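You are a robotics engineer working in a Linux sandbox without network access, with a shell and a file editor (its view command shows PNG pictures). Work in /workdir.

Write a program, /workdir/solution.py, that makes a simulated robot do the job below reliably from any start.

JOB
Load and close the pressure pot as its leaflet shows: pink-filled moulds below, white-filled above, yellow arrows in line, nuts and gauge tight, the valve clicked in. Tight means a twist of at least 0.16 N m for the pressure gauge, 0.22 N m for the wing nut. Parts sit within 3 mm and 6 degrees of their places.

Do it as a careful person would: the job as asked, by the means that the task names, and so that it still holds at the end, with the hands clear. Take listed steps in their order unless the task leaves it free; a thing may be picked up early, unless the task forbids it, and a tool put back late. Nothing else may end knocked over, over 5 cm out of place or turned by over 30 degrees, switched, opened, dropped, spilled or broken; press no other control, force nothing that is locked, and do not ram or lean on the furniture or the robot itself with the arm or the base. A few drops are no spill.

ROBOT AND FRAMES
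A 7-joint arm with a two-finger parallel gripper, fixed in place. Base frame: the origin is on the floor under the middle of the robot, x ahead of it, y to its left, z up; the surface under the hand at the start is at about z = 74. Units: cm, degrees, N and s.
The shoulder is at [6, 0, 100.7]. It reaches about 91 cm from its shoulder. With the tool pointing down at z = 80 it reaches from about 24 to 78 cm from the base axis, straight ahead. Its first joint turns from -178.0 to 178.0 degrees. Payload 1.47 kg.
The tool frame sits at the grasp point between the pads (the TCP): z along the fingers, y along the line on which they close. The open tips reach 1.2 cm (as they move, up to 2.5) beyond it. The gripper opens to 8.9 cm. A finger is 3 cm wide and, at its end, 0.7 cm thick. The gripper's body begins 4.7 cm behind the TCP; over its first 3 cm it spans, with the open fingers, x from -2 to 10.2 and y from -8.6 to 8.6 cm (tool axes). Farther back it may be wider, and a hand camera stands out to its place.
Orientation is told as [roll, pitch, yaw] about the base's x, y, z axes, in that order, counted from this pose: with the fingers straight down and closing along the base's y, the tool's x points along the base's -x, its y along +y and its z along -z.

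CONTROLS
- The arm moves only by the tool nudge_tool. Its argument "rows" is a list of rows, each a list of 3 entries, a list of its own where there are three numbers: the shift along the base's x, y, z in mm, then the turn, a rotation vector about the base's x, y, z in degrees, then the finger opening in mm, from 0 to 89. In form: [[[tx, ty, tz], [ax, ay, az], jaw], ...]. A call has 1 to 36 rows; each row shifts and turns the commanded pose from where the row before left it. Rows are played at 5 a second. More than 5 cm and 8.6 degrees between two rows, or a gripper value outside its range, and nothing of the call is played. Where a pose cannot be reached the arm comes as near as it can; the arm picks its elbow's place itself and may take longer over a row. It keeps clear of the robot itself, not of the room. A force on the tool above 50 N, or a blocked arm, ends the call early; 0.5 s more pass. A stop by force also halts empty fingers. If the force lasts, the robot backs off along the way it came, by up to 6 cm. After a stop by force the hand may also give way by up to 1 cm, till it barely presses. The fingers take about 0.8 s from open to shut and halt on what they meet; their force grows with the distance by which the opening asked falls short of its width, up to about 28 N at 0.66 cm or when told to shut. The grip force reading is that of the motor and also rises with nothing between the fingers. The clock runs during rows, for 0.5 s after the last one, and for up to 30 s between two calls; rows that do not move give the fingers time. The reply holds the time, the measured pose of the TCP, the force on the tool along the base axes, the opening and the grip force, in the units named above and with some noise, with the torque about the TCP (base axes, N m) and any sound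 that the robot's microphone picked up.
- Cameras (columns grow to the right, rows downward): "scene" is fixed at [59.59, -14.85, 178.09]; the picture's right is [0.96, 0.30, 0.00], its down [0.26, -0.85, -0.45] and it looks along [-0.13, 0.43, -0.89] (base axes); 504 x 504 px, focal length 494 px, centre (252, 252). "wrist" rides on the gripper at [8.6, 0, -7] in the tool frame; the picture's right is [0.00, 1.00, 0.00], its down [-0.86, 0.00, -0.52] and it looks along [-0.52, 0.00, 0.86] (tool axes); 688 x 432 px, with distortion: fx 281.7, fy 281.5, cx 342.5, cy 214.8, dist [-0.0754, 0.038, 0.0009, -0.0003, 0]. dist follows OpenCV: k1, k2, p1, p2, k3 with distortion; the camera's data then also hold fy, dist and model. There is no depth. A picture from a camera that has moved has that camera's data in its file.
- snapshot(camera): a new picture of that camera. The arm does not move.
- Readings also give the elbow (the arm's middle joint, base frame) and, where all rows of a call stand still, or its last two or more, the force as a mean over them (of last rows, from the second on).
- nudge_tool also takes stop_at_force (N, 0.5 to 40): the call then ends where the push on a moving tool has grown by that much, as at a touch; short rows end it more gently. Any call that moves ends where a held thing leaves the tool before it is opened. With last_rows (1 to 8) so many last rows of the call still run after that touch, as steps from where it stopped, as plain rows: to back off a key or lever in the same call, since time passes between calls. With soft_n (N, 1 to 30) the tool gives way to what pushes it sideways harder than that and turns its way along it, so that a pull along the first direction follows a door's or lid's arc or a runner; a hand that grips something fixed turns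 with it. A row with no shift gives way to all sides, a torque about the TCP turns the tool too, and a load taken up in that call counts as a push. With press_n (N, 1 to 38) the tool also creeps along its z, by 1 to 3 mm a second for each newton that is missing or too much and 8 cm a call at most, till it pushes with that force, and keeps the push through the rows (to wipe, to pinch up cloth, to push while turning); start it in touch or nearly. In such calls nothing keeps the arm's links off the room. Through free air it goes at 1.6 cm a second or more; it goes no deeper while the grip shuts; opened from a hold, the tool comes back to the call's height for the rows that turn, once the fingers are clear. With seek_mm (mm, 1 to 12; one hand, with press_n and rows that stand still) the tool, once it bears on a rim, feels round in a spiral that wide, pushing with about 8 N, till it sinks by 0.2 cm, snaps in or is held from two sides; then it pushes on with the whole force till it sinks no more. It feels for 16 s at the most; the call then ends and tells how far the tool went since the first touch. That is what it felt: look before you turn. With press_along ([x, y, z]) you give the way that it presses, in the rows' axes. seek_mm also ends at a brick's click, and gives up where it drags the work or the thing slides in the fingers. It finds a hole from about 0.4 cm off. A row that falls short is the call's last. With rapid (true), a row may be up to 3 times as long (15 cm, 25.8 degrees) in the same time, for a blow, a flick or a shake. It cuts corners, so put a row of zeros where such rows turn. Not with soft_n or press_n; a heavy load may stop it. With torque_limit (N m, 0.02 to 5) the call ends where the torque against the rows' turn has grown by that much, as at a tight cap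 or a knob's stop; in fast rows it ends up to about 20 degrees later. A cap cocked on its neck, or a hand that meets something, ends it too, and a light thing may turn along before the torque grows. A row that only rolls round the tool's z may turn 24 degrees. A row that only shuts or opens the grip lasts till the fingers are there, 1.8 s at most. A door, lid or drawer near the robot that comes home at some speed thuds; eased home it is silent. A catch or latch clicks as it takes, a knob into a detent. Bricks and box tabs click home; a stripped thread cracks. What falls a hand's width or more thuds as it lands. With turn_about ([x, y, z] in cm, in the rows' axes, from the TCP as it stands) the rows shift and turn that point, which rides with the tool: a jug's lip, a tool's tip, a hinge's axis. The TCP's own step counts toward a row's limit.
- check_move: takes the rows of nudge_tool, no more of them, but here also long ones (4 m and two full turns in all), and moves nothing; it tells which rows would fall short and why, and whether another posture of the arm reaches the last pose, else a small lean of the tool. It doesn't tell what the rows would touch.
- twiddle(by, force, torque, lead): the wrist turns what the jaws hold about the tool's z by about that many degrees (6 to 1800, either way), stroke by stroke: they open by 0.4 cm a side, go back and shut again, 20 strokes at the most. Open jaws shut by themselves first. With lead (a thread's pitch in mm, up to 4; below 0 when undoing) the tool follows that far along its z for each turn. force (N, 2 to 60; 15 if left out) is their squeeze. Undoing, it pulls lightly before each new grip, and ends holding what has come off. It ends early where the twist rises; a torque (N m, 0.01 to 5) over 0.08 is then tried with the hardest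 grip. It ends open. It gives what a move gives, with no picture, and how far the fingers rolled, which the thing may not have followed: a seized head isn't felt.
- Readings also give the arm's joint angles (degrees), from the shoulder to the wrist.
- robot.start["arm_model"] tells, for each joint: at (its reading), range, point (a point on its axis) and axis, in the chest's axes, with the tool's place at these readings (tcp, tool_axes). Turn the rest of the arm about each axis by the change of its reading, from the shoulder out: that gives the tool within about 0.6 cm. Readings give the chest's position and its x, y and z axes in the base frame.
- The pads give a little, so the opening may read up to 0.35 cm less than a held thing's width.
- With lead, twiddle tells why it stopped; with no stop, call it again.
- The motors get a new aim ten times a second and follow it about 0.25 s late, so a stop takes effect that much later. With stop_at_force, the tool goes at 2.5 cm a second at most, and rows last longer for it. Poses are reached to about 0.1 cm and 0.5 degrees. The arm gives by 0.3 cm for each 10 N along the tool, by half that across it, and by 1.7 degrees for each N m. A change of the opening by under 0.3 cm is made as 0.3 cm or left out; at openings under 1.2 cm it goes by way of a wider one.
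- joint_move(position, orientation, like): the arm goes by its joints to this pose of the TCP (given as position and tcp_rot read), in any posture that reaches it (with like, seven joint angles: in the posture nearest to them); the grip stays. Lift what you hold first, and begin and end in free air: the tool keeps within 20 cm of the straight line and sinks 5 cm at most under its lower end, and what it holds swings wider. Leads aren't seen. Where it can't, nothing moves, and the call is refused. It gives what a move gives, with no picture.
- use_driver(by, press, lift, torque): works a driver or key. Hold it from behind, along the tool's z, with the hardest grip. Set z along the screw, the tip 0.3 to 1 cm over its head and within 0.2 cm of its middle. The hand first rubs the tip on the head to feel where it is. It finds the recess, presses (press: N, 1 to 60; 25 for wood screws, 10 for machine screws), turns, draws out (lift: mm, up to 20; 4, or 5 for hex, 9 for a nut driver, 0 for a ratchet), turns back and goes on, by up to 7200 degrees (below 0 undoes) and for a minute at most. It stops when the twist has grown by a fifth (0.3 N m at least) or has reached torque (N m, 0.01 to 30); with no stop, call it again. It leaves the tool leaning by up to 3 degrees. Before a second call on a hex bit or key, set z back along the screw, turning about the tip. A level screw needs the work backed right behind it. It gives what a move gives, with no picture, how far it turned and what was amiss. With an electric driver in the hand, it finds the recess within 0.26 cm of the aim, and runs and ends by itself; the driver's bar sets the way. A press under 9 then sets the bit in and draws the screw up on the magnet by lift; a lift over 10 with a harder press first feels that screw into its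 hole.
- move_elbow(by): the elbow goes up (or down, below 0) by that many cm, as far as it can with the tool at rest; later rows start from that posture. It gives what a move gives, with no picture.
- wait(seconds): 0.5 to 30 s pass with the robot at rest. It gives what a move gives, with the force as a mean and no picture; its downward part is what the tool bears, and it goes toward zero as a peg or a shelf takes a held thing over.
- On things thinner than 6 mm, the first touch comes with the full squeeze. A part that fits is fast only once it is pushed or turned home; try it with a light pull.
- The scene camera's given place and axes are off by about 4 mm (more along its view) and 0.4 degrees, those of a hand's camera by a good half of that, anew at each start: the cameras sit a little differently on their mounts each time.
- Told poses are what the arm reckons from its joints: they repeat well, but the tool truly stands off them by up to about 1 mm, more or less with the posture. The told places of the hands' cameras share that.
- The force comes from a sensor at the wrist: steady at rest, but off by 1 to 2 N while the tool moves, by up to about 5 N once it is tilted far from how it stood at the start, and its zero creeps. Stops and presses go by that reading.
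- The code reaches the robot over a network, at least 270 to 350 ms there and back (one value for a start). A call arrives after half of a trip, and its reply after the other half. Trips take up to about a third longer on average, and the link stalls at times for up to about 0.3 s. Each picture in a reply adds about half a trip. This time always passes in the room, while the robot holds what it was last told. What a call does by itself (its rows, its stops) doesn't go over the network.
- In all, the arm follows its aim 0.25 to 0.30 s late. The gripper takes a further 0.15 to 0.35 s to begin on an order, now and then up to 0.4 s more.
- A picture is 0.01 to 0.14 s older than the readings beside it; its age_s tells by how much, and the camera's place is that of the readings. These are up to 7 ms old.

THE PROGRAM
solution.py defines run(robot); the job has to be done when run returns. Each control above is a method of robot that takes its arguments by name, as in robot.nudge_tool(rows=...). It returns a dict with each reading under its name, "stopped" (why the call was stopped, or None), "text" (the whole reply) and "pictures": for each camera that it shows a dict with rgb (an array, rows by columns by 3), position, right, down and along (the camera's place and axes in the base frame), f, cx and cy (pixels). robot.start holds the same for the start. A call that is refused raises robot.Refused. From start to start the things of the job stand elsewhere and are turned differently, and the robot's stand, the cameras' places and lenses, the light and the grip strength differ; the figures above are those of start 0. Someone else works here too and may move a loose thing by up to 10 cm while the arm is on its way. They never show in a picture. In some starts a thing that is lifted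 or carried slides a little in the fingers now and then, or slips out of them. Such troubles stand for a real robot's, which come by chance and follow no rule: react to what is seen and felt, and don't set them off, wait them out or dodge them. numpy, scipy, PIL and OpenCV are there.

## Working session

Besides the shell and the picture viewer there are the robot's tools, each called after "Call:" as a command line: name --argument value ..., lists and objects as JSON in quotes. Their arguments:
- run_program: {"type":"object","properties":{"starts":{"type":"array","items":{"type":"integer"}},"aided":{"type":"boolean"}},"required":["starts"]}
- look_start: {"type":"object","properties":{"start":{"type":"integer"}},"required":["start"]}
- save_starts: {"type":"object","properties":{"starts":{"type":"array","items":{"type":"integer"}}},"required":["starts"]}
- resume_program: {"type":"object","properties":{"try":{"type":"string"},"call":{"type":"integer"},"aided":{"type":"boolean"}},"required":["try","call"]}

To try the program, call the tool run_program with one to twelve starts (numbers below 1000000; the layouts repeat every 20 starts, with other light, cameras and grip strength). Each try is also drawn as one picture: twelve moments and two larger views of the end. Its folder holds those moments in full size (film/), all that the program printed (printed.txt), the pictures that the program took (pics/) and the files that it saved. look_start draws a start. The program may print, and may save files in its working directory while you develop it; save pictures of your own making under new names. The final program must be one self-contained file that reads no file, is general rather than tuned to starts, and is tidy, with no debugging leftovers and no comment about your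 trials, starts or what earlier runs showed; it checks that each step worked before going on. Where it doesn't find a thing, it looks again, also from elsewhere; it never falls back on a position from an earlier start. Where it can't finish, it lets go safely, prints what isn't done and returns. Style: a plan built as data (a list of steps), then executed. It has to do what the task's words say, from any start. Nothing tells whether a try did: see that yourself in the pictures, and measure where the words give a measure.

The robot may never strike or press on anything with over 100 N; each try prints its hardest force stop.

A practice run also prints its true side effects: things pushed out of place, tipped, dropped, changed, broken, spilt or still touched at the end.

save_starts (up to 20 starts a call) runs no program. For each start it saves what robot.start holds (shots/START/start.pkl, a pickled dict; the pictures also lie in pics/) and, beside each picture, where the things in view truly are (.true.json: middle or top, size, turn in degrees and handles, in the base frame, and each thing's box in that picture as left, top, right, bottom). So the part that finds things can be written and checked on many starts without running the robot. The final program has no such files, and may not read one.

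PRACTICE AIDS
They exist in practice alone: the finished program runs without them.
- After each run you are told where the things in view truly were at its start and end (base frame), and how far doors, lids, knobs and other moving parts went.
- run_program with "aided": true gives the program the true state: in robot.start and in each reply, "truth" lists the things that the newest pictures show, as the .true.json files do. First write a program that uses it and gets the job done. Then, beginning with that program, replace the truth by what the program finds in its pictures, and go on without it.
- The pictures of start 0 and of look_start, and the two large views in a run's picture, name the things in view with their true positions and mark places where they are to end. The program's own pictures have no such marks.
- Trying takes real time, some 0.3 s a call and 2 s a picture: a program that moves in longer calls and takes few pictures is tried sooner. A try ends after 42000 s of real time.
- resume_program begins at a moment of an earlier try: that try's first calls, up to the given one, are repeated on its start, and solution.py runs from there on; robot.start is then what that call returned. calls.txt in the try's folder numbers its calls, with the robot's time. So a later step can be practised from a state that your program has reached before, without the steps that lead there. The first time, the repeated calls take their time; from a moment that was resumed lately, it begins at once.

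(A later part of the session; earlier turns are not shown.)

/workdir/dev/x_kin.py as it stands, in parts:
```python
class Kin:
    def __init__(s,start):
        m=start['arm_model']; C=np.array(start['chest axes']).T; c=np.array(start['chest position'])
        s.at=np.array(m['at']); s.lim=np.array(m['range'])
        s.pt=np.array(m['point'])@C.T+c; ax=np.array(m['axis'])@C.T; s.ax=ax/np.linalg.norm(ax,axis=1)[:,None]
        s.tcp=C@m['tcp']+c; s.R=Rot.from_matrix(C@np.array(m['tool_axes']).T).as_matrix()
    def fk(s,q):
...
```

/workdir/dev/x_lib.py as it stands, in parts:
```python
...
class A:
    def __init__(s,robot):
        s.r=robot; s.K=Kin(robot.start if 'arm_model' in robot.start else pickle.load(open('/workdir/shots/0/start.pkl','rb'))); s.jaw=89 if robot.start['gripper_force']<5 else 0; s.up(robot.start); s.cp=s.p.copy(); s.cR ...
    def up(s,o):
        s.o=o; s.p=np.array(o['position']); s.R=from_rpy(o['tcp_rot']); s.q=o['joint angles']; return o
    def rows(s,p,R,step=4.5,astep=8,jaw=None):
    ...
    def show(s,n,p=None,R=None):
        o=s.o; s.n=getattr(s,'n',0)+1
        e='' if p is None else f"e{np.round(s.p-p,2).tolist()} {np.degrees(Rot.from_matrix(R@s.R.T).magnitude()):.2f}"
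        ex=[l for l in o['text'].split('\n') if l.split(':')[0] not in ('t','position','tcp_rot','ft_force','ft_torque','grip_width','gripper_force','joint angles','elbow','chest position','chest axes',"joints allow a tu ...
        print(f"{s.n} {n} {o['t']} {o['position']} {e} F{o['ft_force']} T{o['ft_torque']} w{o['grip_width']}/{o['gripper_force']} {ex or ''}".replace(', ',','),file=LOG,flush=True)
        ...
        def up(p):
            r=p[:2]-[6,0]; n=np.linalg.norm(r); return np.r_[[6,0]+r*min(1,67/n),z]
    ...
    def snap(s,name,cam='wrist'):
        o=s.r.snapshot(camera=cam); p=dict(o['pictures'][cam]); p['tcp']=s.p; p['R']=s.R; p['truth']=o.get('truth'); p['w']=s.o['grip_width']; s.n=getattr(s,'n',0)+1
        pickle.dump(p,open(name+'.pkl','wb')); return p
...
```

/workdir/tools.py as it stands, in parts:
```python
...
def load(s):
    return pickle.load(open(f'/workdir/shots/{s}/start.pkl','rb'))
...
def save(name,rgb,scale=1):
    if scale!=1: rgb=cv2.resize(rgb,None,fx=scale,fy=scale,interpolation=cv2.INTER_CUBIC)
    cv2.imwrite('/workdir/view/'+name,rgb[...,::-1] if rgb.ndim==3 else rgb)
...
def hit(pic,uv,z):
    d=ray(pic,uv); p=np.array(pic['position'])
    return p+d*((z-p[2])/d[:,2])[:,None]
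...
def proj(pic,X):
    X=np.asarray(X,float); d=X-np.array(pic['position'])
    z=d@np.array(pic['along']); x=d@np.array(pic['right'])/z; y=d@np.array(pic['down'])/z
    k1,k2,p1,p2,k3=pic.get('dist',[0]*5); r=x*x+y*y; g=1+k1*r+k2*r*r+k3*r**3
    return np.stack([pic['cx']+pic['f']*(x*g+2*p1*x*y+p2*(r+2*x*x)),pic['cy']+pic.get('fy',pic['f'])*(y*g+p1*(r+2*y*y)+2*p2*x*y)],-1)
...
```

```bash
cd /workdir; mkdir -p src; python3 -c "
import pickle;g=pickle.load(open('dev/g1.pkl','rb'));print({k:round(float(v),2) for k,v in g.items()})"
cat > src/1_geometry.py <<'E'
"""Load and close the pressure pot.

Poses are 4x4 matrices in the robot's base frame, in centimetres and degrees. Each part has one
shape description, from which the program finds it in pictures and keeps the hand clear of it.
The job itself is the list PLAN at the end of the file.
"""
from collections import namedtuple
from functools import lru_cache

import cv2
import numpy as np
from scipy.ndimage import map_coordinates
from scipy.spatial.transform import Rotation

TABLE = 74.0
X, Y, Z = np.eye(3)


class Trouble(Exception):
    """A step did not work as intended."""


# ---------------------------------------------------------------- geometry

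def shift(x=0.0, y=0.0, z=0.0):
    """A translation; the arguments may be arrays."""
    x, y, z = np.broadcast_arrays(x, y, z)
    pose = np.tile(np.eye(4), x.shape + (1, 1))
    pose[..., :3, 3] = np.stack([x, y, z], -1)
    return pose


def spin(vector):
    """A rotation by a rotation vector, or by each of several."""
    vector = np.asarray(vector, float)
    pose = np.tile(np.eye(4), vector.shape[:-1] + (1, 1))
    turned = Rotation.from_rotvec(vector.reshape(-1, 3), degrees=True).as_matrix()
    pose[..., :3, :3] = turned.reshape(vector.shape[:-1] + (3, 3))
    return pose


def turn(axis, angle):
    return spin(np.multiply.outer(angle, axis))


def small_move(values):
    """The pose for three shifts and three turns."""
    return shift(*values[:3]) @ spin(values[3:])


def inverse(pose):
    return np.linalg.inv(pose)


def place_of(pose):
    return pose[..., :3, 3]


def rotation_vector(pose):
    return Rotation.from_matrix(pose[..., :3, :3]).as_rotvec(degrees=True)


def carry(pose, points):
    """Points (n, 3) taken along by a pose, or by each of several."""
    return points @ np.swapaxes(pose[..., :3, :3], -1, -2) + pose[..., None, :3, 3]


def raised(pose, height):
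    return shift(z=height) @ pose


def turned_in_place(pose, vector):
    """The pose turned about its own origin by a rotation vector in base axes."""
    result = spin(vector) @ pose
    result[..., :3, 3] = place_of(pose)
    return result


def between(start, end, count):
    """Evenly spaced poses from start (left out) to end."""
    share = np.arange(1, count + 1)[:, None] / count
    poses = spin(share * rotation_vector(end @ inverse(start))) @ start
    poses[:, :3, 3] = place_of(start) + share * (place_of(end) - place_of(start))
    return poses


def length(vector):
    return np.linalg.norm(vector, axis=-1)


def unit(vector):
    return vector / np.maximum(length(vector), 1e-9)[..., None]


def apart(one, other):
    return length(place_of(one) - place_of(other))


def angle_between(one, other):
    return np.degrees(np.arccos(np.clip(np.sum(unit(one) * unit(other), -1), -1, 1)))


def heading(vector):
    return np.degrees(np.arctan2(vector[..., 1], vector[..., 0]))


def wrapped(angle, period=360):
    return (angle + period / 2) % period - period / 2


def grid(*axes):
    """All combinations of the given values, one flat array for each axis."""
    return [values.ravel() for values in np.meshgrid(*axes, indexing='ij')]


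E
cat > src/2_shapes.py <<'E'
# ---------------------------------------------------------------- shapes

def circle(radius, x=0.0, y=0.0):
    angles = np.linspace(0, 2 * np.pi, 24 if radius < 1.5 else 72, endpoint=False)
    return np.c_[x + radius * np.cos(angles), y + radius * np.sin(angles)]


def oval(half_x, half_y, x=0.0, power=3.25):
    rays = circle(2.0) * np.sqrt([half_x, half_y])
    size = np.sum(np.abs(rays / [half_x, half_y]) ** power, 1) ** (1 / power)
    return rays / size[:, None] + [x, 0]


def rectangle(x0, x1, half_y):
    return np.array([[x0, -half_y], [x1, -half_y], [x1, half_y], [x0, half_y]], float)


def arrow(tail, point):
    return np.array([[tail, -2.25], [point, 0], [tail, 2.25]])


def along_outline(outline, spacing):
    """Points along a closed outline, and the index of the side that each lies on."""
    sides = np.roll(outline, -1, 0) - outline
    counts = np.ceil(length(sides) / spacing).astype(int)
    side = np.repeat(np.arange(len(outline)), counts)
    share = np.concatenate([(np.arange(n) + 0.5) / n for n in counts])
    return outline[side] + share[:, None] * sides[side], side


def outward_normals(outline):
    sides = np.roll(outline, -1, 0) - outline
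    return unit(np.c_[sides[:, 1], -sides[:, 0]])


def inside(outline, points):
    """Which points lie in a convex, anticlockwise outline."""
    normals = outward_normals(outline)
    return np.all(points @ normals.T <= np.sum(outline * normals, 1) + 1e-6, 1)


class Solid:
    """A prism from z0 to z1, perhaps with a hole through it.

    `edge` names the picture channel in which it is brighter than its surroundings.
    """

    def __init__(self, outline, z0, z1, colour=None, edge=None, hole=None, frame=np.eye(4)):
        self.outline, self.hole, self.frame = np.array(outline, float), hole, frame
        self.z0, self.z1, self.colour, self.edge = z0, z1, colour, edge

    def covers(self, points):
        covered = inside(self.outline, points)
        return covered if self.hole is None else covered & ~inside(self.hole, points)

    def skin(self, spacing):
        """Points all over the surface."""
        low, high = self.outline.min(0), self.outline.max(0)
        face = np.c_[tuple(grid(*[np.arange(a + spacing / 2, b, spacing) for a, b in zip(low, high)]))]
        face = face[self.covers(face)]
        rim = [along_outline(line, spacing)[0] for line in (self.outline, self.hole) if line is not None]
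        rim = np.vstack(rim + [self.outline])
        if len(self.outline) > 12:
            rim = rim[np.unique(np.round(rim / spacing * 1.5), axis=0, return_index=True)[1]]
        levels = np.linspace(self.z0, self.z1, int((self.z1 - self.z0) / spacing) + 2)
        layers = [(face, self.z0), (face, self.z1)] + [(rim, z) for z in levels]
        return carry(self.frame, np.vstack([np.c_[flat, np.full(len(flat), z)] for flat, z in layers]))


def skin_of(solids, spacing):
    return np.vstack([solid.skin(spacing) for solid in solids])


# ---------------------------------------------------------------- the hand

HAND_DOWN = np.diag([-1.0, 1.0, -1.0, 1.0])
CAMERA = shift(8.6, 0, -7) @ turn(Y, -31.1) @ turn(Z, 90)
PAD_HALF = 1.55
WIDE_OPEN = 8.9


def tip_reach(opening):
    """How far the fingertips stand beyond the TCP; they swing on an arc."""
    return np.sqrt(5.5 ** 2 - (opening / 2 - 0.9) ** 2) - 3.0


def slab(profile, half_x, side=1):
    """A piece of the hand, from its (y, z) profile and half thickness."""
    points = np.array(profile, float) * [side, 1]
    return Solid(cv2.convexHull(points.astype(np.float32))[:, 0], -half_x, half_x, frame=spin(unit(X + Y + Z) * 120))


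def finger_solids(opening):
    y, z = opening / 2, tip_reach(opening)
    pieces = [([(y, z), (y + 0.7, z), (y + 0.7, z - 4.1), (y, z - 4.1)], PAD_HALF),
              ([(y + 0.7, z - 1.0), (y + 1.25, z - 1.1), (y + 1.4, z - 4.6), (y + 0.3, z - 4.6)], 0.95),
              ([(y + 1.3, z - 3.2), (y + 3.3, z - 5.6), (y + 4.3, z - 7.6), (5.0, -9.6), (1.5, -7.6),
                (y + 0.3, z - 4.6)], 1.5)]
    return [slab(profile, half, side) for profile, half in pieces for side in (1, -1)]


BODY = [Solid(oval(2.4, 3.6), -7.0, -4.6), Solid(oval(3.1, 5.0), -11.0, -7.0), Solid(circle(4.2), -21.0, -11.0),
        Solid(rectangle(-5.5, -2.5, 1.7), -12.0, -8.4), Solid(rectangle(3.0, 9.5, 1.5), -12.5, -9.5),
        Solid(rectangle(-1.4, 1.4, 1.3), -2.8, 0.2, frame=CAMERA)]


@lru_cache(None)
def hand_skin(opening):
    return np.vstack([skin_of(finger_solids(opening)[:4], 0.5), skin_of(finger_solids(opening)[4:] + BODY, 0.85)])


E
cat > src/4_arm.py <<'E'
# ---------------------------------------------------------------- the arm

class Chain:
    """Kinematics of the arm. The third joint is held, which keeps the elbow up."""

    def __init__(self, start):
        model = start['arm_model']
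        chest = shift(*start['chest position'])
        chest[:3, :3] = Rotation.from_matrix(np.transpose(start['chest axes'])).as_matrix()
        self.tool = shift(*model['tcp'])
        self.tool[:3, :3] = Rotation.from_matrix(np.transpose(model['tool_axes'])).as_matrix()
        self.tool = chest @ self.tool
        self.at, self.limits = np.array(model['at']), np.array(model['range'])
        self.points = carry(chest, np.array(model['point']))
        self.axes = unit(np.array(model['axis']) @ chest[:3, :3].T)
        self.shoulder = self.points[0]

    def forward(self, joints):
        """Tool poses, joint places and joint axes for each row of joint angles."""
        angles = np.radians(joints - self.at)[..., None, None]
        cross = np.cross(np.eye(3), self.axes[:, None])
        steps = np.tile(np.eye(4), joints.shape + (1, 1))
        steps[..., :3, :3] = np.eye(3) + np.sin(angles) * cross + (1 - np.cos(angles)) * (cross @ cross)
        steps[..., :3, 3] = self.points - (steps[..., :3, :3] @ self.points[..., None])[..., 0]
        for joint in range(1, 7):
            steps[:, joint] = steps[:, joint - 1] @ steps[:, joint]
        places = (steps[..., :3, :3] @ self.points[..., None])[..., 0] + place_of(steps)
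        return steps[:, 6] @ self.tool, places, (steps[..., :3, :3] @ self.axes[..., None])[..., 0]

    def first_guess(self, poses):
        joints = np.tile([0.0, 20, 0, 80, 0, 60, 0], (len(poses), 1))
        joints[:, 0] = heading(place_of(poses) - 24.7 * poses[:, :3, 2] - self.shoulder)
        tool = self.forward(joints)[0]
        swing = unit(np.cross(poses[:, :3, 2], tool[:, :3, 2])) * angle_between(poses[:, :3, 2], tool[:, :3, 2])[:, None]
        joints[:, 6] = heading((inverse(tool) @ spin(swing) @ poses)[:, :3, 0])
        return joints

    def solve(self, poses, near=None):
        """Joint angles for tool poses, and the degrees that each posture has to spare (below 0: out of reach)."""
        joints = self.first_guess(poses) if near is None else np.tile(near, (len(poses), 1)).astype(float)
        miss = np.zeros(len(poses))
        busy = np.arange(len(poses))
        for _ in range(40):
            tool, places, axes = self.forward(joints[busy])
            error = np.c_[place_of(poses[busy]) - place_of(tool),
                          20 * np.radians(rotation_vector(poses[busy] @ np.swapaxes(tool, 1, 2) * [1, 1, 1, 0]
                                                          if False else
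                                                          poses[busy, :3, :3] @ np.swapaxes(tool[:, :3, :3], 1, 2)))]
            slopes = np.concatenate([np.cross(axes, place_of(tool)[:, None] - places), 20 * axes], 2)
            slopes[:, 2] = 0
            gram = np.swapaxes(slopes, 1, 2) @ slopes + 0.5 * np.eye(6)
            step = np.degrees(slopes @ np.linalg.solve(gram, error[..., None]))[..., 0]
            joints[busy] += step * np.minimum(1, 20 / (np.abs(step).max(1, keepdims=True) + 1e-9))
            joints[:, 3] = np.maximum(joints[:, 3], self.limits[3, 0])
            miss[busy] = length(error)
            busy = busy[miss[busy] > 0.01]
            if not len(busy):
                break
        if near is None:
            joints[:, 6] = wrapped(joints[:, 6])
        spare = np.minimum(joints - self.limits[:, 0], self.limits[:, 1] - joints).min(1)
        return joints, np.where(miss < 0.05, spare, -1.0)


class Arm:
    """The robot's controls. Keeps the commanded pose (`aim`) beside the measured one (`pose`)."""

    def __init__(self, robot):
        self.robot = robot
        self.chain = Chain(robot.start)
        self.jaw = WIDE_OPEN
        self.read(robot.start)
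        self.aim = self.pose

    def read(self, reply):
        self.pose = shift(*reply['position'])
        self.pose[:3, :3] = Rotation.from_euler('xyz', reply['tcp_rot'], degrees=True).as_matrix() @ HAND_DOWN[:3, :3]
        self.joints = np.array(reply['joint angles'], float)
        self.force, self.torque = np.array(reply['ft_force']), np.array(reply['ft_torque'])
        self.width = reply['grip_width']
        self.stopped = reply.get('stopped')
        self.text = reply.get('text', '')

    def follow(self, poses, **options):
        """Goes through the poses, one row each. True if no stop came on the way."""
        for first in range(0, len(poses), 36):
            part = np.array(poses[first:first + 36])
            before = np.concatenate([[self.aim], part[:-1]])
            shifts, turns = 10 * (place_of(part) - place_of(before)), rotation_vector(part @ inverse(before))
            rows = [[s.tolist(), t.tolist(), 10 * float(self.jaw)] for s, t in zip(shifts, turns)]
            self.read(self.robot.nudge_tool(rows=rows, **options))
            self.aim = self.pose if self.stopped or 'press_n' in options else part[-1]
            if self.stopped:
                return False
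        return True

    def steps_to(self, start, goal, step=3.0):
        turning = length(rotation_vector(goal @ inverse(start)))
        return between(start, goal, int(max(apart(start, goal) / step, turning / 7)) + 1)

    def go(self, goal, step=3.0, **options):
        return self.follow(self.steps_to(self.aim, goal, step), **options)

    def swing(self, goal, joints):
        """Goes to the goal by the joints. True if no stop came on the way."""
        angles = Rotation.from_matrix((goal @ HAND_DOWN)[:3, :3]).as_euler('xyz', degrees=True)
        self.read(self.robot.joint_move(position=place_of(goal).tolist(), orientation=angles.tolist(),
                                        like=joints.tolist()))
        self.aim = self.pose if self.stopped else goal
        return not self.stopped

    def set_jaw(self, opening):
        self.jaw = float(np.clip(opening, 0, WIDE_OPEN))
        self.follow([self.aim])

    def rest(self, seconds=0.5):
        self.read(self.robot.wait(seconds=seconds))

    def picture(self, camera='wrist'):
        return self.robot.snapshot(camera=camera)['pictures'][camera]


E
python3 - <<'E'
import re
s=open('/workdir/src/4_arm.py').read()
a=s.index("            error = np.c_["); b=s.index("            slopes = np.conc")
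s=s[:a]+"""            twist = rotation_vector(poses[busy, :3, :3] @ np.swapaxes(tool[:, :3, :3], 1, 2))
            error = np.c_[place_of(poses[busy]) - place_of(tool), 20 * np.radians(twist)]
"""+s[b:]
open('/workdir/src/4_arm.py','w').write(s)
E
cat > dev/src.py <<'E'
import glob,sys
sys.path.insert(0,'/workdir')
for f in sorted(glob.glob('/workdir/src/*.py')): exec(compile(open(f).read(),f,'exec'))
E
cat > /tmp/v.py <<'E'
import sys; sys.path.insert(0,'/workdir/dev')
from src import *
import tools as T, time
ims=[]
for n in ['g_front0','g_front38','g_front89','g_side38']:
    p=T.P(5,n); M=np.eye(4); M[:3,:3]=p['R']; M[:3,3]=p['tcp']
    c=T.proj(p,p['tcp']-p['R'][:,2]*6); k=3
    im=cv2.resize(p['rgb'],None,fx=k,fy=k,interpolation=cv2.INTER_CUBIC)
    for s in finger_solids(p['w'])+BODY:
        u=(T.proj(p,carry(M,s.skin(.5)))+.5)*k
        cv2.polylines(im,[cv2.convexHull(u.astype(np.int32))],True,(0,255,0),1)
    x,y=(c*k).astype(int); ims.append(im[max(y-230,0):y+230,max(x-170,0):x+170])
a=T.grid(ims,4); ims=[]
for p in [T.P(5,'w0'),T.P(12,'g_pre')]:
    M=np.eye(4); M[:3,:3]=p['R']; M[:3,3]=p['tcp']; im=np.clip(p['rgb']*1.6,0,255).astype(np.uint8)
    for s in finger_solids(p['w']):
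        X_=carry(M,s.skin(.5)); u=T.proj(p,X_); u=u[np.abs(u).max(1)<900]
        cv2.polylines(im,[cv2.convexHull(u.astype(np.int32))],True,(0,255,0),1)
    ims.append(im)
T.save('a.png',np.vstack([a,T.grid(ims,2)[:,:1360]]))
st=T.load(0); ch=Chain(st)
P=shift(*np.random.uniform([30,-20,77],[70,50,90],(2000,3)).T)@turn(Z,np.random.uniform(0,360,2000))@turn(Y,np.random.uniform(0,60,2000))@HAND_DOWN
t=time.time(); q,s=ch.solve(P); print(time.time()-t,(s>0).mean(),len(hand_skin(4.)))
t=time.time(); q,s=ch.solve(P[:5]); print(time.time()-t,q.round(),s)
w=st['pictures']['wrist']; M=shift(*st['position'])@turn(Z,-.1)@HAND_DOWN@CAMERA; print(M.round(3),w['right'],w['down'],w['along'],w['position'])
E
python3 /tmp/v.py
```

```text
{'h0': -0.24, 'h1': 0.21, 'h2': -0.17, 'h3': -0.05, 'h4': 0.2, 'h5': -0.04, 'x': 47.43, 'y': 48.75, 'yaw': 45.52, 'bx0': 8.0, 'bx1': 9.2, 'by': 9.2, 'bz': 0.94, 'ta0': 7.76, 'ta1': 9.17, 'taw': 2.28, 'dr': 6.84, 'dz': 1.7, 'mx': 3.31, 'ma': 2.12, 'mb': 4.32, 'me': 3.25, 'mt': 0.23, 'mz': 2.0, 'sx': 1.6, 'sy': 5.7, 'so': 0.72, 'si': 0.45, 'sz': 2.02, 'x2': 50.2, 'y2': 16.9, 'yaw2': 133.97, 'lx': 8.0, 'ly': 9.2, 'lz': 0.47, 'la0': 6.54, 'la1': 7.92, 'law': 2.27, 'kr': 1.17, 'kz': 2.68, 'py': 4.6, 'pr': 0.9, 'pz': 1.88, 'pi': 0.38, 'pi2': 0.37, 'hx': 5.83, 'hy': 7.84, 'hr': 0.48, 'x3': 17.44, 'y3': 48.0, 'yaw3': 43.9, 'fr': 6.6, 'fz0': 2.87, 'fz': 2.91, 'fk': 0.62, 'fkz': 5.59, 'fmx': 3.3, 'fma': 2.13, 'fmb': 4.33, 'fme': 3.24, 'fmt': 0.23, 'fmz': 3.23}Traceback (most recent call last):
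  File "/tmp/v.py", line 9, in <module>
    for s in finger_solids(p['w'])+BODY:
                           ~^^^^^
KeyError: 'w'
```

View /workdir/view/a.png

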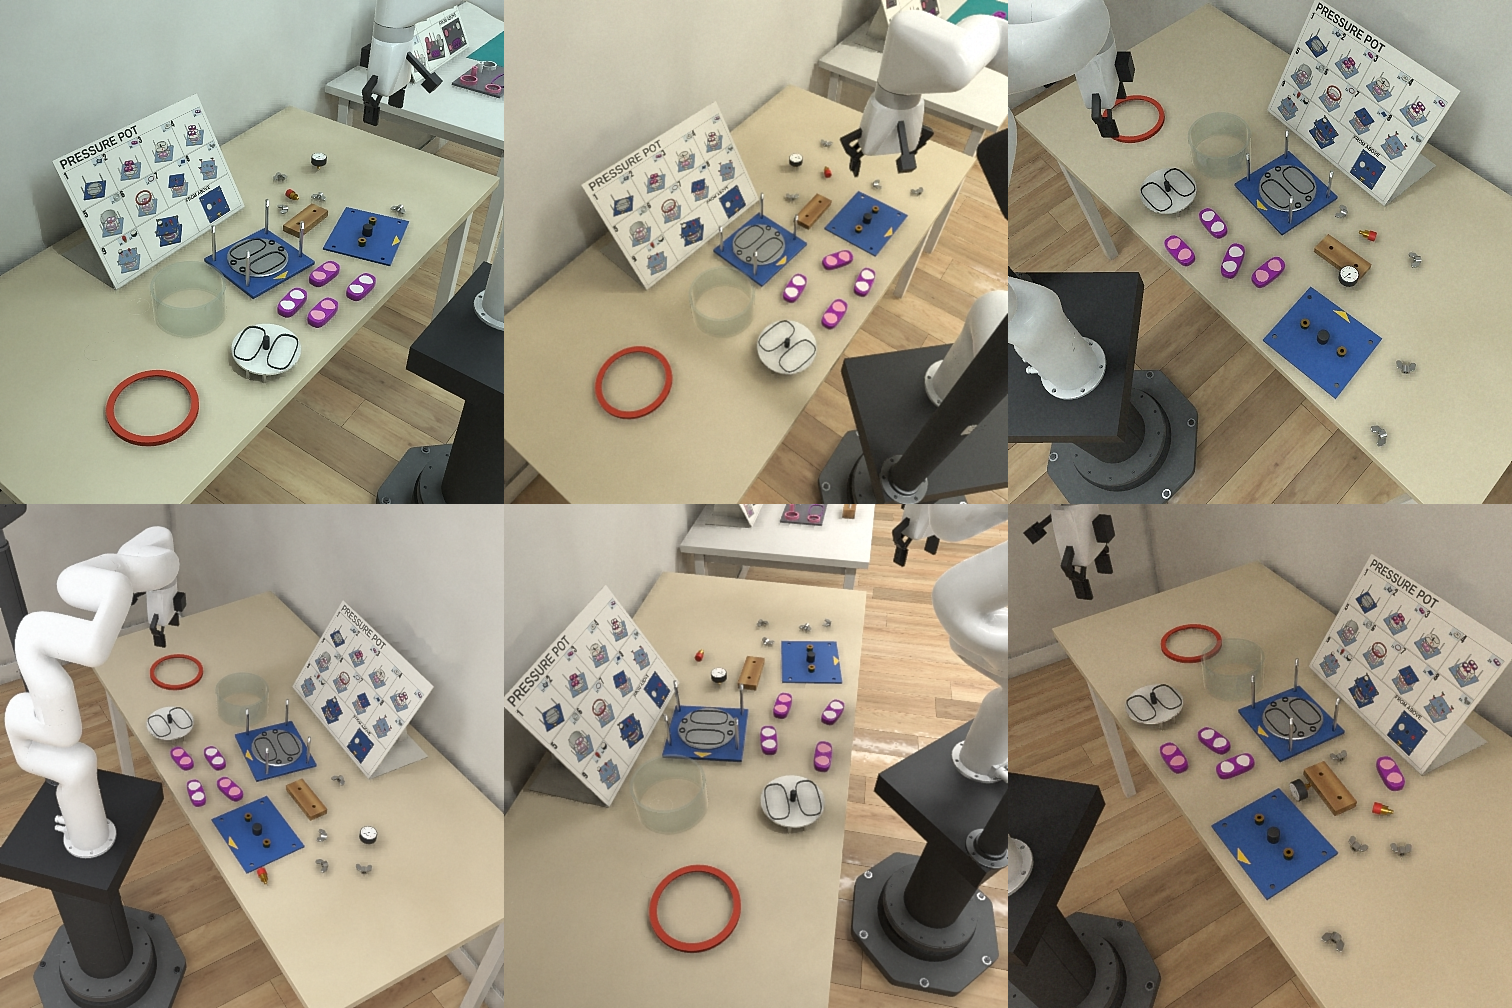

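```bash
cd /workdir; cat > dev/v <<'E'
#!/bin/bash
# run python from stdin with dev imports; old views are removed first
rm -f /workdir/view/*.png; cd /workdir
( echo "import sys,time,pickle,glob; sys.path[:0]=['/workdir/dev','/workdir']"; echo "from src import *"; echo "import tools as T"; cat ) > /tmp/v_$$.py; python3 /tmp/v_$$.py
E
chmod +x dev/v; tail -n +4 /tmp/v.py | sed "s/for n in \['g_front0','g_front38','g_front89','g_side38'\]:/for n,w in [('g_front0',0),('g_front38',3.8),('g_front89',8.9),('g_side38',3.8)]:/; s/finger_solids(p\['w'\])+BODY/finger_solids(w)+BODY/; s/finger_solids(p\['w'\])/finger_solids(p.get('w',0))/" | dev/v
```

```text
0.07623124122619629 0.8545 3198
0.0017628669738769531 [[ 34.   9.   0. 121. -34.  77. 139.]
 [-24.  22.   0. 117.  22.  36. -79.]
 [ 34.  15.   0. 135.  32.   8. -42.]
 [ 11.  31.   0. 103.  42.  38. -92.]
 [ 23.  47.   0.  84. -10.  38.  38.]] [35.69924423 63.82122935 45.89919787 77.56536687 70.97343644]
[[ 2.0000e-03  8.5600e-01  5.1700e-01  2.7880e+01]
 [ 1.0000e+00 -1.0000e-03 -1.0000e-03  2.8485e+01]
 [-0.0000e+00  5.1700e-01 -8.5600e-01  1.1666e+02]
 [ 0.0000e+00  0.0000e+00  0.0000e+00  1.0000e+00]] [ 1.6e-03  1.0e+00 -8.0e-04] [ 0.8562 -0.0009  0.5168] [ 0.5168 -0.0016 -0.8562] [ 27.97  28.42 116.61]
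```

View /workdir/view/a.png

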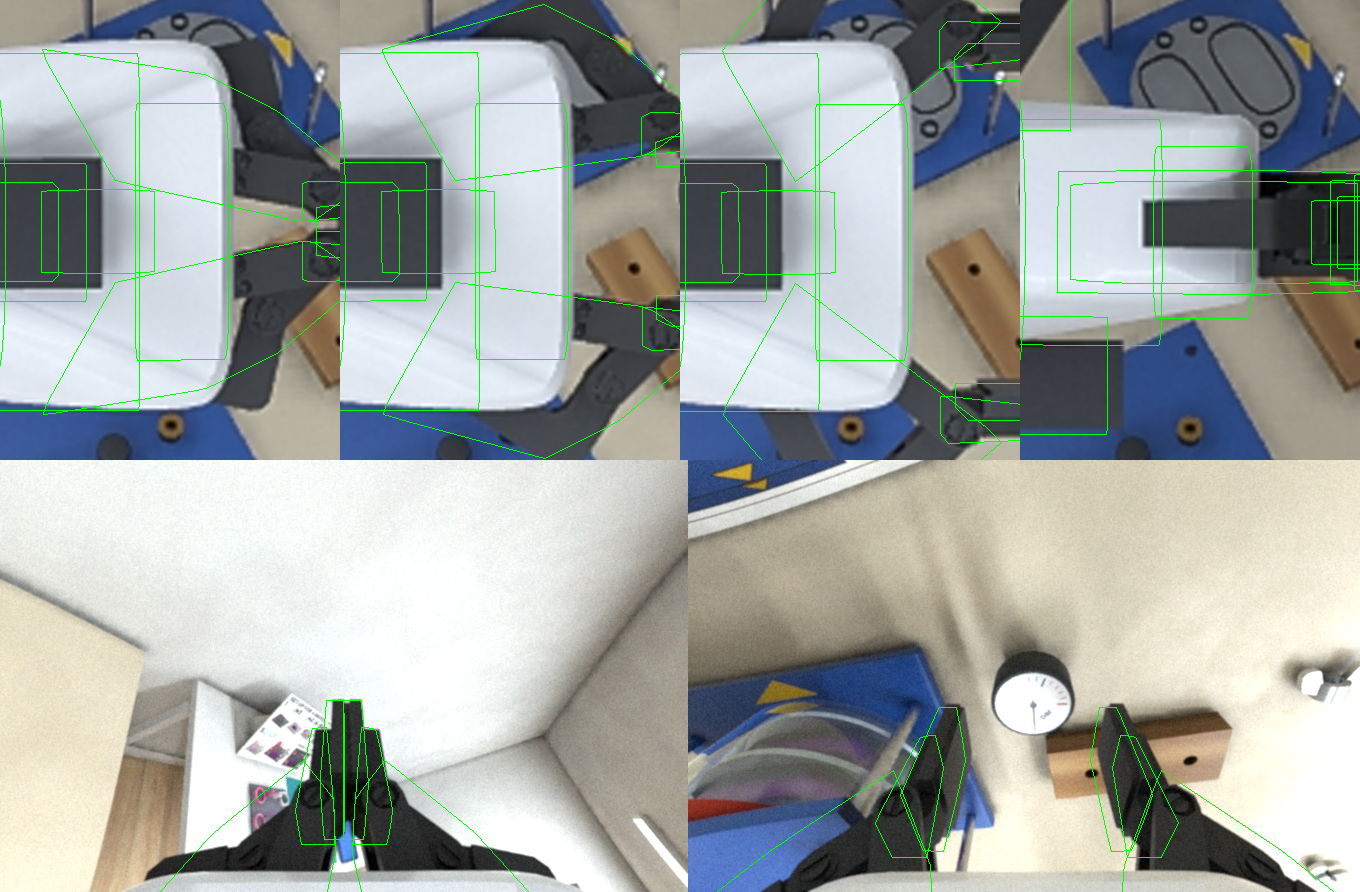

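```bash
cd /workdir; python3 - <<'E'
s=open('src/2_shapes.py').read()
a=s.index("              ([(y + 1.3, z - 3.2)"); b=s.index("    return [slab(profile")
s=s[:a]+"""              ([(y + 1.3, z - 3.2), (y + 3.3, z - 5.5), (5.3 + 0.84 * y, -4.7 - 0.5 * y), (5.3 + 0.84 * y, -9.6),
                (1.5, -7.6), (y + 0.3, z - 4.6)], 1.5)]
"""+s[b:]
a=s.index("BODY = ["); b=s.index("@lru_cache(None)\ndef hand_skin")
s=s[:a]+"""BODY = [Solid(oval(2.6, 5.0), -7.0, -4.6), Solid(oval(3.4, 5.2), -11.0, -7.0), Solid(circle(4.3), -21.0, -11.0),
        Solid(rectangle(-5.5, -2.5, 1.8), -12.0, -8.0), Solid(rectangle(3.0, 9.5, 1.5), -12.5, -9.5),
        Solid(rectangle(-1.4, 1.4, 1.3), -2.8, 0.2, frame=CAMERA)]


"""+s[b:]
a=s.index("@lru_cache(None)\ndef hand_skin")
s=s[:a]+'''@lru_cache(None)
def hand_skin(opening):
    fingers = finger_solids(opening)
    points = np.vstack([skin_of(fingers[4:] + BODY, 0.8)])
    points = points[np.unique(np.round(points / 0.9), axis=0, return_index=True)[1]]
    return np.vstack([skin_of(fingers[:4], 0.6), points])


'''
s=s.replace("np.vstack([skin_of(fingers[4:] + BODY, 0.8)])","skin_of(fingers[4:] + BODY, 0.8)")
open('src/2_shapes.py','w').write(s)
E
cat > src/3_parts.py <<'E'
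# ---------------------------------------------------------------- the parts

class Kind:
    """A kind of thing. Its origin is the middle of its underside as assembled, with z up."""

    def __init__(self, name, solids, rests=(np.eye(4),), period=360, grips=()):
        self.name, self.solids, self.rests, self.period, self.grips = name, solids, rests, period, grips
        self.skin = skin_of(solids, 0.15)
        self.rough_skin = skin_of(solids, 0.7)
        self.middle = (self.skin.min(0) + self.skin.max(0)) / 2
        self.radius = length(self.skin - self.middle).max()


STUDS = [(5.8, 7.8), (-5.8, -7.8), (-5.8, 7.8), (5.8, -7.8)]
PLATE_TOP, DISC_TOP, SHELF_TOP, PORT_TOP = 1.2, 1.8, 3.0, 1.95
TRAY_X, PORT_Y = 3.3, 4.6


def tray_rims(z):
    return [Solid(oval(2.35, 4.55, x), z, z + 0.3, 'black', 'dark', oval(2.12, 4.32, x)) for x in (TRAY_X, -TRAY_X)]


def lying(height):
    return shift(z=height) @ turn(X, 90)


def mould_kind(fill):
    return Kind(fill + '-filled mould',
                [Solid(oval(1.95, 4.15), 0, 1.6, 'magenta', 'magenta')]
                + [Solid(circle(1.4, 0, y), 1.6, 1.62, fill, 'green') for y in (1.9, -1.9)], period=180)


BASE = Kind('base',
            [Solid(rectangle(-8, 9.2, 9.2), 0, PLATE_TOP, 'blue', 'blue'),
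             Solid(arrow(7.76, 9.17), PLATE_TOP, PLATE_TOP + 0.02, 'yellow', 'yellow'),
             Solid(circle(6.85), PLATE_TOP, DISC_TOP, 'grey', 'yellow')] + tray_rims(DISC_TOP)
            + [Solid(circle(0.725, x, y), DISC_TOP, DISC_TOP + 0.3, 'black', 'dark', circle(0.455, x, y))
               for x in (1.6, -1.6) for y in (5.7, -5.7)]
            + [Solid(circle(0.4, x, y), PLATE_TOP, 10.8) for x, y in STUDS])
PINK_MOULD, WHITE_MOULD = mould_kind('pink'), mould_kind('white')
SHELF = Kind('shelf',
             [Solid(circle(6.6), SHELF_TOP - 0.4, SHELF_TOP, 'white', 'blue'),
              Solid(circle(0.62), SHELF_TOP, 5.8, 'black', 'dark')] + tray_rims(SHELF_TOP)
             + [Solid(circle(0.35, x, y), 0, SHELF_TOP - 0.4) for x in (1.6, -1.6) for y in (5.7, -5.7)], period=180)
BARREL = Kind('barrel', [Solid(circle(7.6), 0, 7.5, 'glass', 'glass', circle(7.0))], period=0)
SEAL = Kind('seal', [Solid(circle(8.2), 0, 1.1, 'red', 'red', circle(6.8))], period=0)
LID = Kind('lid',
           [Solid(rectangle(-8, 8, 9.2), 0, 0.5, 'blue', 'blue'),
            Solid(arrow(6.54, 7.92), 0.5, 0.52, 'yellow', 'yellow'),
            Solid(circle(1.17), 0.5, 2.9, 'black', 'yellow')]
           + [Solid(circle(0.9, 0, y), 0.5, PORT_TOP, 'brass', 'yellow', circle(0.38, 0, y)) for y in (PORT_Y, -PORT_Y)])
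WING = np.array([(0.75, 0.3), (1.65, 0.75), (1.9, 1.85), (1.7, 2.15), (1.1, 2.2), (0.72, 1.2)])
NUT = Kind('wing nut',
           [Solid(circle(0.8), 0, 1.2, 'steel', 'steel')]
           + [Solid(WING, -0.225, 0.225, 'steel', 'steel', frame=turn(Z, yaw) @ turn(X, 90)) for yaw in (0, 180)],
           rests=(np.eye(4), lying(0.8)), period=180)
VALVE = Kind('valve',
             [Solid(circle(0.35), 0, 1.05, 'brass'), Solid(circle(0.9), 1.05, 2.3, 'brass', 'brass'),
              Solid(circle(1.1), 2.3, 3.9, 'red', 'red')], rests=(lying(1.1),), period=0)
GAUGE = Kind('gauge',
             [Solid(circle(0.35), 0, 0.9), Solid(circle(0.65), 0.9, 1.8, 'brass'),
              Solid(circle(2.1), 1.8, 3.68, 'black', 'dark'), Solid(circle(1.85), 3.68, 3.7, 'white', 'light')],
             rests=(np.eye(4), lying(2.1)), period=0)
BLOCK = Kind('drilled block', [Solid(rectangle(-6, 6, 2.5), 0, 1.8, 'wood', 'wood')], period=180)
LEAFLET = Kind('leaflet', [Solid(rectangle(0, 30, 21), 0, 0.1, 'white', frame=turn(Y, -62))])


class Thing:
    def __init__(self, kind, pose):
        self.kind, self.pose = kind, pose

    @property
    def middle(self):
        return carry(self.pose, self.kind.middle[None])[0]


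E
cat > src/6_room.py <<'E'
# ---------------------------------------------------------------- free space

class Relief:
    """The heights of the known things over the table, widened by several margins."""

    CELL, STEP = 0.2, 0.125
    CORNER, SIZE = np.array([-50.0, -90.0]), (900, 1100)
    MARGINS = (0.0, 0.3, 0.7, 1.5, 3.0)

    def __init__(self, things):
        heights = np.zeros(self.SIZE, np.uint8)
        for thing in things:
            points = carry(thing.pose, thing.kind.skin)
            levels = np.clip(np.round((points[:, 2] - TABLE) / self.STEP), 1, 220).astype(np.uint8)
            np.maximum.at(heights, self.cells(points), levels)
        self.layers = []
        for margin in self.MARGINS:
            size = 2 * int(np.ceil(margin / self.CELL)) + 1
            wide = cv2.dilate(heights, cv2.getStructuringElement(cv2.MORPH_ELLIPSE, (size, size)))
            self.layers.append(np.where(wide > 0, wide + np.uint8(margin / self.STEP), 0))

    def cells(self, points):
        index = ((points[..., :2] - self.CORNER) / self.CELL).astype(np.int32)
        return np.clip(index[..., 0], 0, self.SIZE[0] - 1), np.clip(index[..., 1], 0, self.SIZE[1] - 1)

    def margin(self, points):
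        """The widest margin that each set of points (n, m, 3) keeps; -1 where it would touch."""
        result = np.full(len(points), -1.0)
        cells, levels = self.cells(points), (points[..., 2] - TABLE) / self.STEP
        for margin, layer in zip(self.MARGINS, self.layers):
            result[np.all(levels > layer[cells], 1)] = margin
        return result


BALL = np.vstack([[0, 0, -1.0], np.c_[circle(0.7)[::3], np.full(8, -0.7)], np.c_[circle(1.0)[::2], np.zeros(12)]])


def link_points(chain, joints):
    """Points under the wrist and the forearm."""
    places = chain.forward(joints)[1]
    centres = np.stack([places[:, 6], places[:, 5], (places[:, 5] * 2 + places[:, 3]) / 3], 1)
    return (centres[:, :, None] + 5.5 * BALL).reshape(len(joints), -1, 3)


class Mover:
    """Moves the hand through the free space over the table."""

    def __init__(self, arm):
        self.arm, self.chain = arm, arm.chain

    def rate(self, poses, opening, relief):
        """The margin that the arm keeps at each pose, its joint angles there and their degrees to spare."""
        joints, spare = self.chain.solve(poses)
        margin = np.full(len(poses), -1.0)
        for batch in np.array_split(np.flatnonzero(spare > 8), len(poses) // 400 + 1):
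            if len(batch):
                points = np.concatenate([carry(poses[batch], hand_skin(opening)), link_points(self.chain, joints[batch])], 1)
                margin[batch] = relief.margin(points)
        return margin, joints, spare

    def ascents(self, pose, joints, heights):
        """For each height, a pose over this one that the arm reaches (drawn in if need be), or None."""
        level, pull = grid(heights, [0, 3, 6, 10, 15])
        inward = unit((self.chain.shoulder - place_of(pose)) * [1, 1, 0])
        poses = shift(pull * inward[0], pull * inward[1], np.maximum(level - pose[2, 3], 0)) @ pose
        solved, spare = self.chain.solve(poses, joints)
        good = (spare > 3).reshape(len(heights), -1)
        first = np.arange(len(heights)) * good.shape[1] + good.argmax(1)
        return [(poses[i], solved[i]) if ok else None for i, ok in zip(first, good.any(1))]

    def way_up(self, pose, top):
        """Poses from a low pose to one over it, straight up at first."""
        knee = raised(pose, min(top[2, 3] - pose[2, 3], 3.0))
        legs = [self.arm.steps_to(a, b, 2.0) for a, b in ((pose, knee), (knee, top)) if apart(a, b) > 0.01]
        return np.concatenate([[pose]] + legs)

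    def route(self, goal, relief, load):
        """The lowest way up, across by the joints, and down that keeps well clear of everything."""
        arm = self.arm
        joints, spare = self.chain.solve(goal[None])
        if spare[0] < 0:
            raise Trouble('the place is out of reach')
        body = np.vstack([hand_skin(round(arm.jaw if load is None else arm.width, 1))] + ([] if load is None else [load]))
        heights = TABLE + np.arange(4, 40, 2.0)
        best = None
        for up, down in zip(self.ascents(arm.aim, arm.joints, heights), self.ascents(goal, joints[0], heights)):
            if up is None or down is None:
                continue
            rise, fall = self.way_up(arm.aim, up[0]), self.way_up(goal, down[0])
            path = np.linspace(up[1], down[1], int(np.abs(up[1] - down[1]).max() / 2) + 8)
            points = np.concatenate([carry(self.chain.forward(path)[0], body), link_points(self.chain, path)], 1)
            margin = min(relief.margin(points).min(), points[..., 2].min() - TABLE)
            slanted = [pose for way in (rise, fall) for pose in way if length(place_of(pose - way[0])[:2]) > 0.1]
            if slanted:
                margin = min(margin, 2 * relief.margin(carry(np.array(slanted), body)).min())
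            if best is None or margin > best[0]:
                best = margin, rise[1:], down, fall[-2::-1]
            if margin >= 1.5:
                break
        if best is None or best[0] < 0.3:
            raise Trouble('there is no free way for the arm')
        return best[1:]

    def travel(self, goal, relief, load=None):
        """Takes the hand, and the points `load` that it carries, to the goal."""
        rise, (top, joints), fall = self.route(goal, relief, load)
        if not (self.arm.follow(rise) and self.arm.swing(top, joints) and self.arm.follow(fall)):
            raise Trouble('stopped on the way: ' + self.arm.stopped)

    def viewpoint(self, target, distance, relief, slant=0, side=0):
        """A free pose from which the wrist camera sees the target, about `slant` degrees off the vertical
        and turned about `side` degrees from the outward direction."""
        outward = heading(target - self.chain.shoulder)
        yaw, lean, scale = grid(np.arange(-150, 151, 15), [-30, -15, 0, 15, 30], [1, 1.2, 1.5])
        poses = turn(Z, outward + 180 + yaw) @ turn(Y, 31 - lean) @ HAND_DOWN
        cameras = poses @ CAMERA
        poses[:, :3, 3] = target - cameras[:, :3, 2] * distance * scale[:, None] - place_of(cameras)
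        margin, _, spare = self.rate(poses, WIDE_OPEN, relief)
        cost = np.abs(yaw - side) / 60 + np.abs(lean - slant) / 20 + 4 * (scale - 1) + 10 / np.maximum(spare, 1)
        cost[(margin < 3) | (poses[:, 2, 3] < TABLE + 5)] = np.inf
        if not np.isfinite(cost.min()):
            raise Trouble('there is no place to look from')
        return poses[cost.argmin()]


E
cat > dev/truth.py <<'E'
KIND_OF={'pressure pot base':BASE,'pink-filled mould':PINK_MOULD,'white-filled mould':WHITE_MOULD,'pot shelf':SHELF,'pot barrel':BARREL,'pot seal':SEAL,'pot lid':LID,'wing nut':NUT,'air valve':VALVE,'pressure gauge':GAUGE,'drilled block':BLOCK}
def true_thing(t):
    k=KIND_OF[t['name']]
    if k is BLOCK: R=turn(Z,t['yaw'])
    elif k in (NUT,VALVE,GAUGE): R=turn(Z,t['yaw'])@turn(X,t['tilt'])
    else: R=turn(Z,t['yaw']-90)
    return Thing(k,shift(*t['centre'])@R@shift(*-k.middle))
E
cat > dev/collect.py <<'E'
import pickle
def run(robot):
    arm=Arm(robot); mv=Mover(arm); out=[]; seen={}
    def snap(name,cam='wrist'):
        o=robot.snapshot(camera=cam); p=dict(o['pictures'][cam]); p.update(name=name,tool=arm.pose,w=arm.width,camera=cam); out.append(p)
        for t in o['truth']:
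            if t['name'] in KIND_OF: seen[(t['name'],round(t['centre'][0]/1.5),round(t['centre'][1]/1.5))]=t
        p['truth']=o['truth']
    for az in (-30,-5,20,45,70,95):
        p=shift(6,0,0)@turn(Z,az)@shift(51,0,106)@turn(Z,180)@turn(Y,31)@HAND_DOWN
        q,s=arm.chain.solve(p[None]); arm.swing(p,q[0]); snap('survey')
        if az in(-30,95): snap('scene','scene')
    th=[true_thing(t) for t in seen.values()]
    base=[t for t in th if t.kind is BASE][0]; blk=[t for t in th if t.kind is BLOCK][0]
    u=blk.pose[:3,1]*np.sign(blk.pose[:3,1]@(base.middle-[6,0,0]))
    c=place_of(base.pose)+u*14
    leaf=[Thing(LEAFLET,shift(*c)@turn(Z,heading(u))@shift(0,y,0)) for y in(-6,6)]
    rel=Relief(th+leaf)
    def look(name,tgt,d,**k):
        try: mv.travel(mv.viewpoint(tgt,d,rel,**k),rel); snap(name)
        except (Trouble,robot.Refused) as e: print(name,e)
    for slant,side,d in((0,0,27),(30,-90,27),(30,90,27),(-15,45,25),(30,0,24)): look('base',place_of(base.pose)+[0,0,2],d,slant=slant,side=side)
    done=set()
    for t in sorted(th,key=lambda t:-heading(t.middle)):
        if t.kind in (BASE,BLOCK) or t.kind in done: continue
        if t.kind in (PINK_MOULD,WHITE_MOULD): done.add(t.kind)
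        look(t.kind.name,t.middle,16+t.kind.radius*.9)
        if t.kind in (NUT,BARREL,VALVE): look(t.kind.name,t.middle,16+t.kind.radius*.9,slant=15,side=60)
    pickle.dump(out,open('data.pkl','wb'))
E
cat src/*.py dev/truth.py dev/collect.py > solution.py; dev/v <<'E'
print(len(hand_skin(4.)))
E
```

```text
1986
```

Call:
run_program --starts '[13]' --aided true

```text
start 13: the program ran to its end; ended at 100 s after 62 calls; force stops 0; side effects: none; picture: runs/013_start13/film.png
truly, at the start (base frame, cm): pressure pot base middle [52.3, 46.8, 79.4], turned -49.0 degrees; pot shelf middle [20.9, 44.9, 76.9], turned -44.0 degrees; pink-filled mould middle [29.4, 31.2, 74.8], turned -46.0 degrees; pink-filled mould middle [74.8, 35.0, 74.8], turned -65.0 degrees; white-filled mould middle [42.8, 31.2, 74.8], turned 39.0 degrees; white-filled mould middle [36.6, 37.6, 74.8], turned -32.0 degrees; pot barrel middle [36.3, 59.2, 77.7], turned 46.0 degrees; pot seal middle [21.8, 72.4, 74.5], turned 132.0 degrees; pot lid middle [53.6, 15.1, 75.4], turned -45.0 degrees; pressure gauge middle [57.5, 26.8, 76.1], turned 130.0 degrees; air valve middle [73.5, 25.1, 75.1], turned -107.0 degrees; wing nut middle [66.3, -2.2, 74.8], turned -25.0 degrees; wing nut middle [64.1, 38.0, 74.8], turned -150.0 degrees; wing nut middle [77.0, 17.0, 74.8], turned -174.0 degrees; wing nut middle [69.0, 16.4, 74.8], turned 148.0 degrees
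truly, at the end (base frame, cm): pressure pot base middle [52.3, 46.8, 79.4], turned -49.0 degrees; pot shelf middle [20.9, 44.9, 76.9], turned -44.0 degrees; pink-filled mould middle [74.8, 35.0, 74.8], turned -65.0 degrees; white-filled mould middle [42.8, 31.2, 74.8], turned 39.0 degrees; white-filled mould middle [36.6, 37.6, 74.8], turned -32.0 degrees; pot barrel middle [36.3, 59.2, 77.7], turned 46.0 degrees; pot seal middle [21.8, 72.4, 74.5], turned 132.0 degrees; pot lid middle [53.6, 15.1, 75.4], turned -45.0 degrees; pressure gauge middle [57.5, 26.8, 76.1], turned 130.0 degrees; air valve middle [73.5, 25.1, 75.1], turned -107.0 degrees; wing nut middle [66.3, -2.2, 74.8], turned -25.0 degrees; wing nut middle [64.1, 38.0, 74.8], turned -150.0 degrees; wing nut middle [77.0, 17.0, 74.8], turned -174.0 degrees; wing nut middle [69.0, 16.4, 74.8], turned 148.0 degrees; drilled block middle [62.7, 28.9, 74.9], turned -52.0 degrees
```

```bash
cd /workdir; dev/v <<'E'
D=pickle.load(open('runs/013_start13/data.pkl','rb'))
print([p['name'] for p in D])
T.save('a.png',T.grid([p['rgb'] for p in D if p['name']=='survey'],2))
E
```

```text
['survey', 'scene', 'survey', 'survey', 'survey', 'survey', 'survey', 'scene', 'base', 'base', 'base', 'base', 'base', 'seal', 'shelf', 'barrel', 'barrel', 'pink-filled mould', 'white-filled mould', 'wing nut', 'wing nut', 'gauge', 'valve', 'valve', 'lid', 'wing nut', 'wing nut', 'wing nut', 'wing nut', 'wing nut', 'wing nut']
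```

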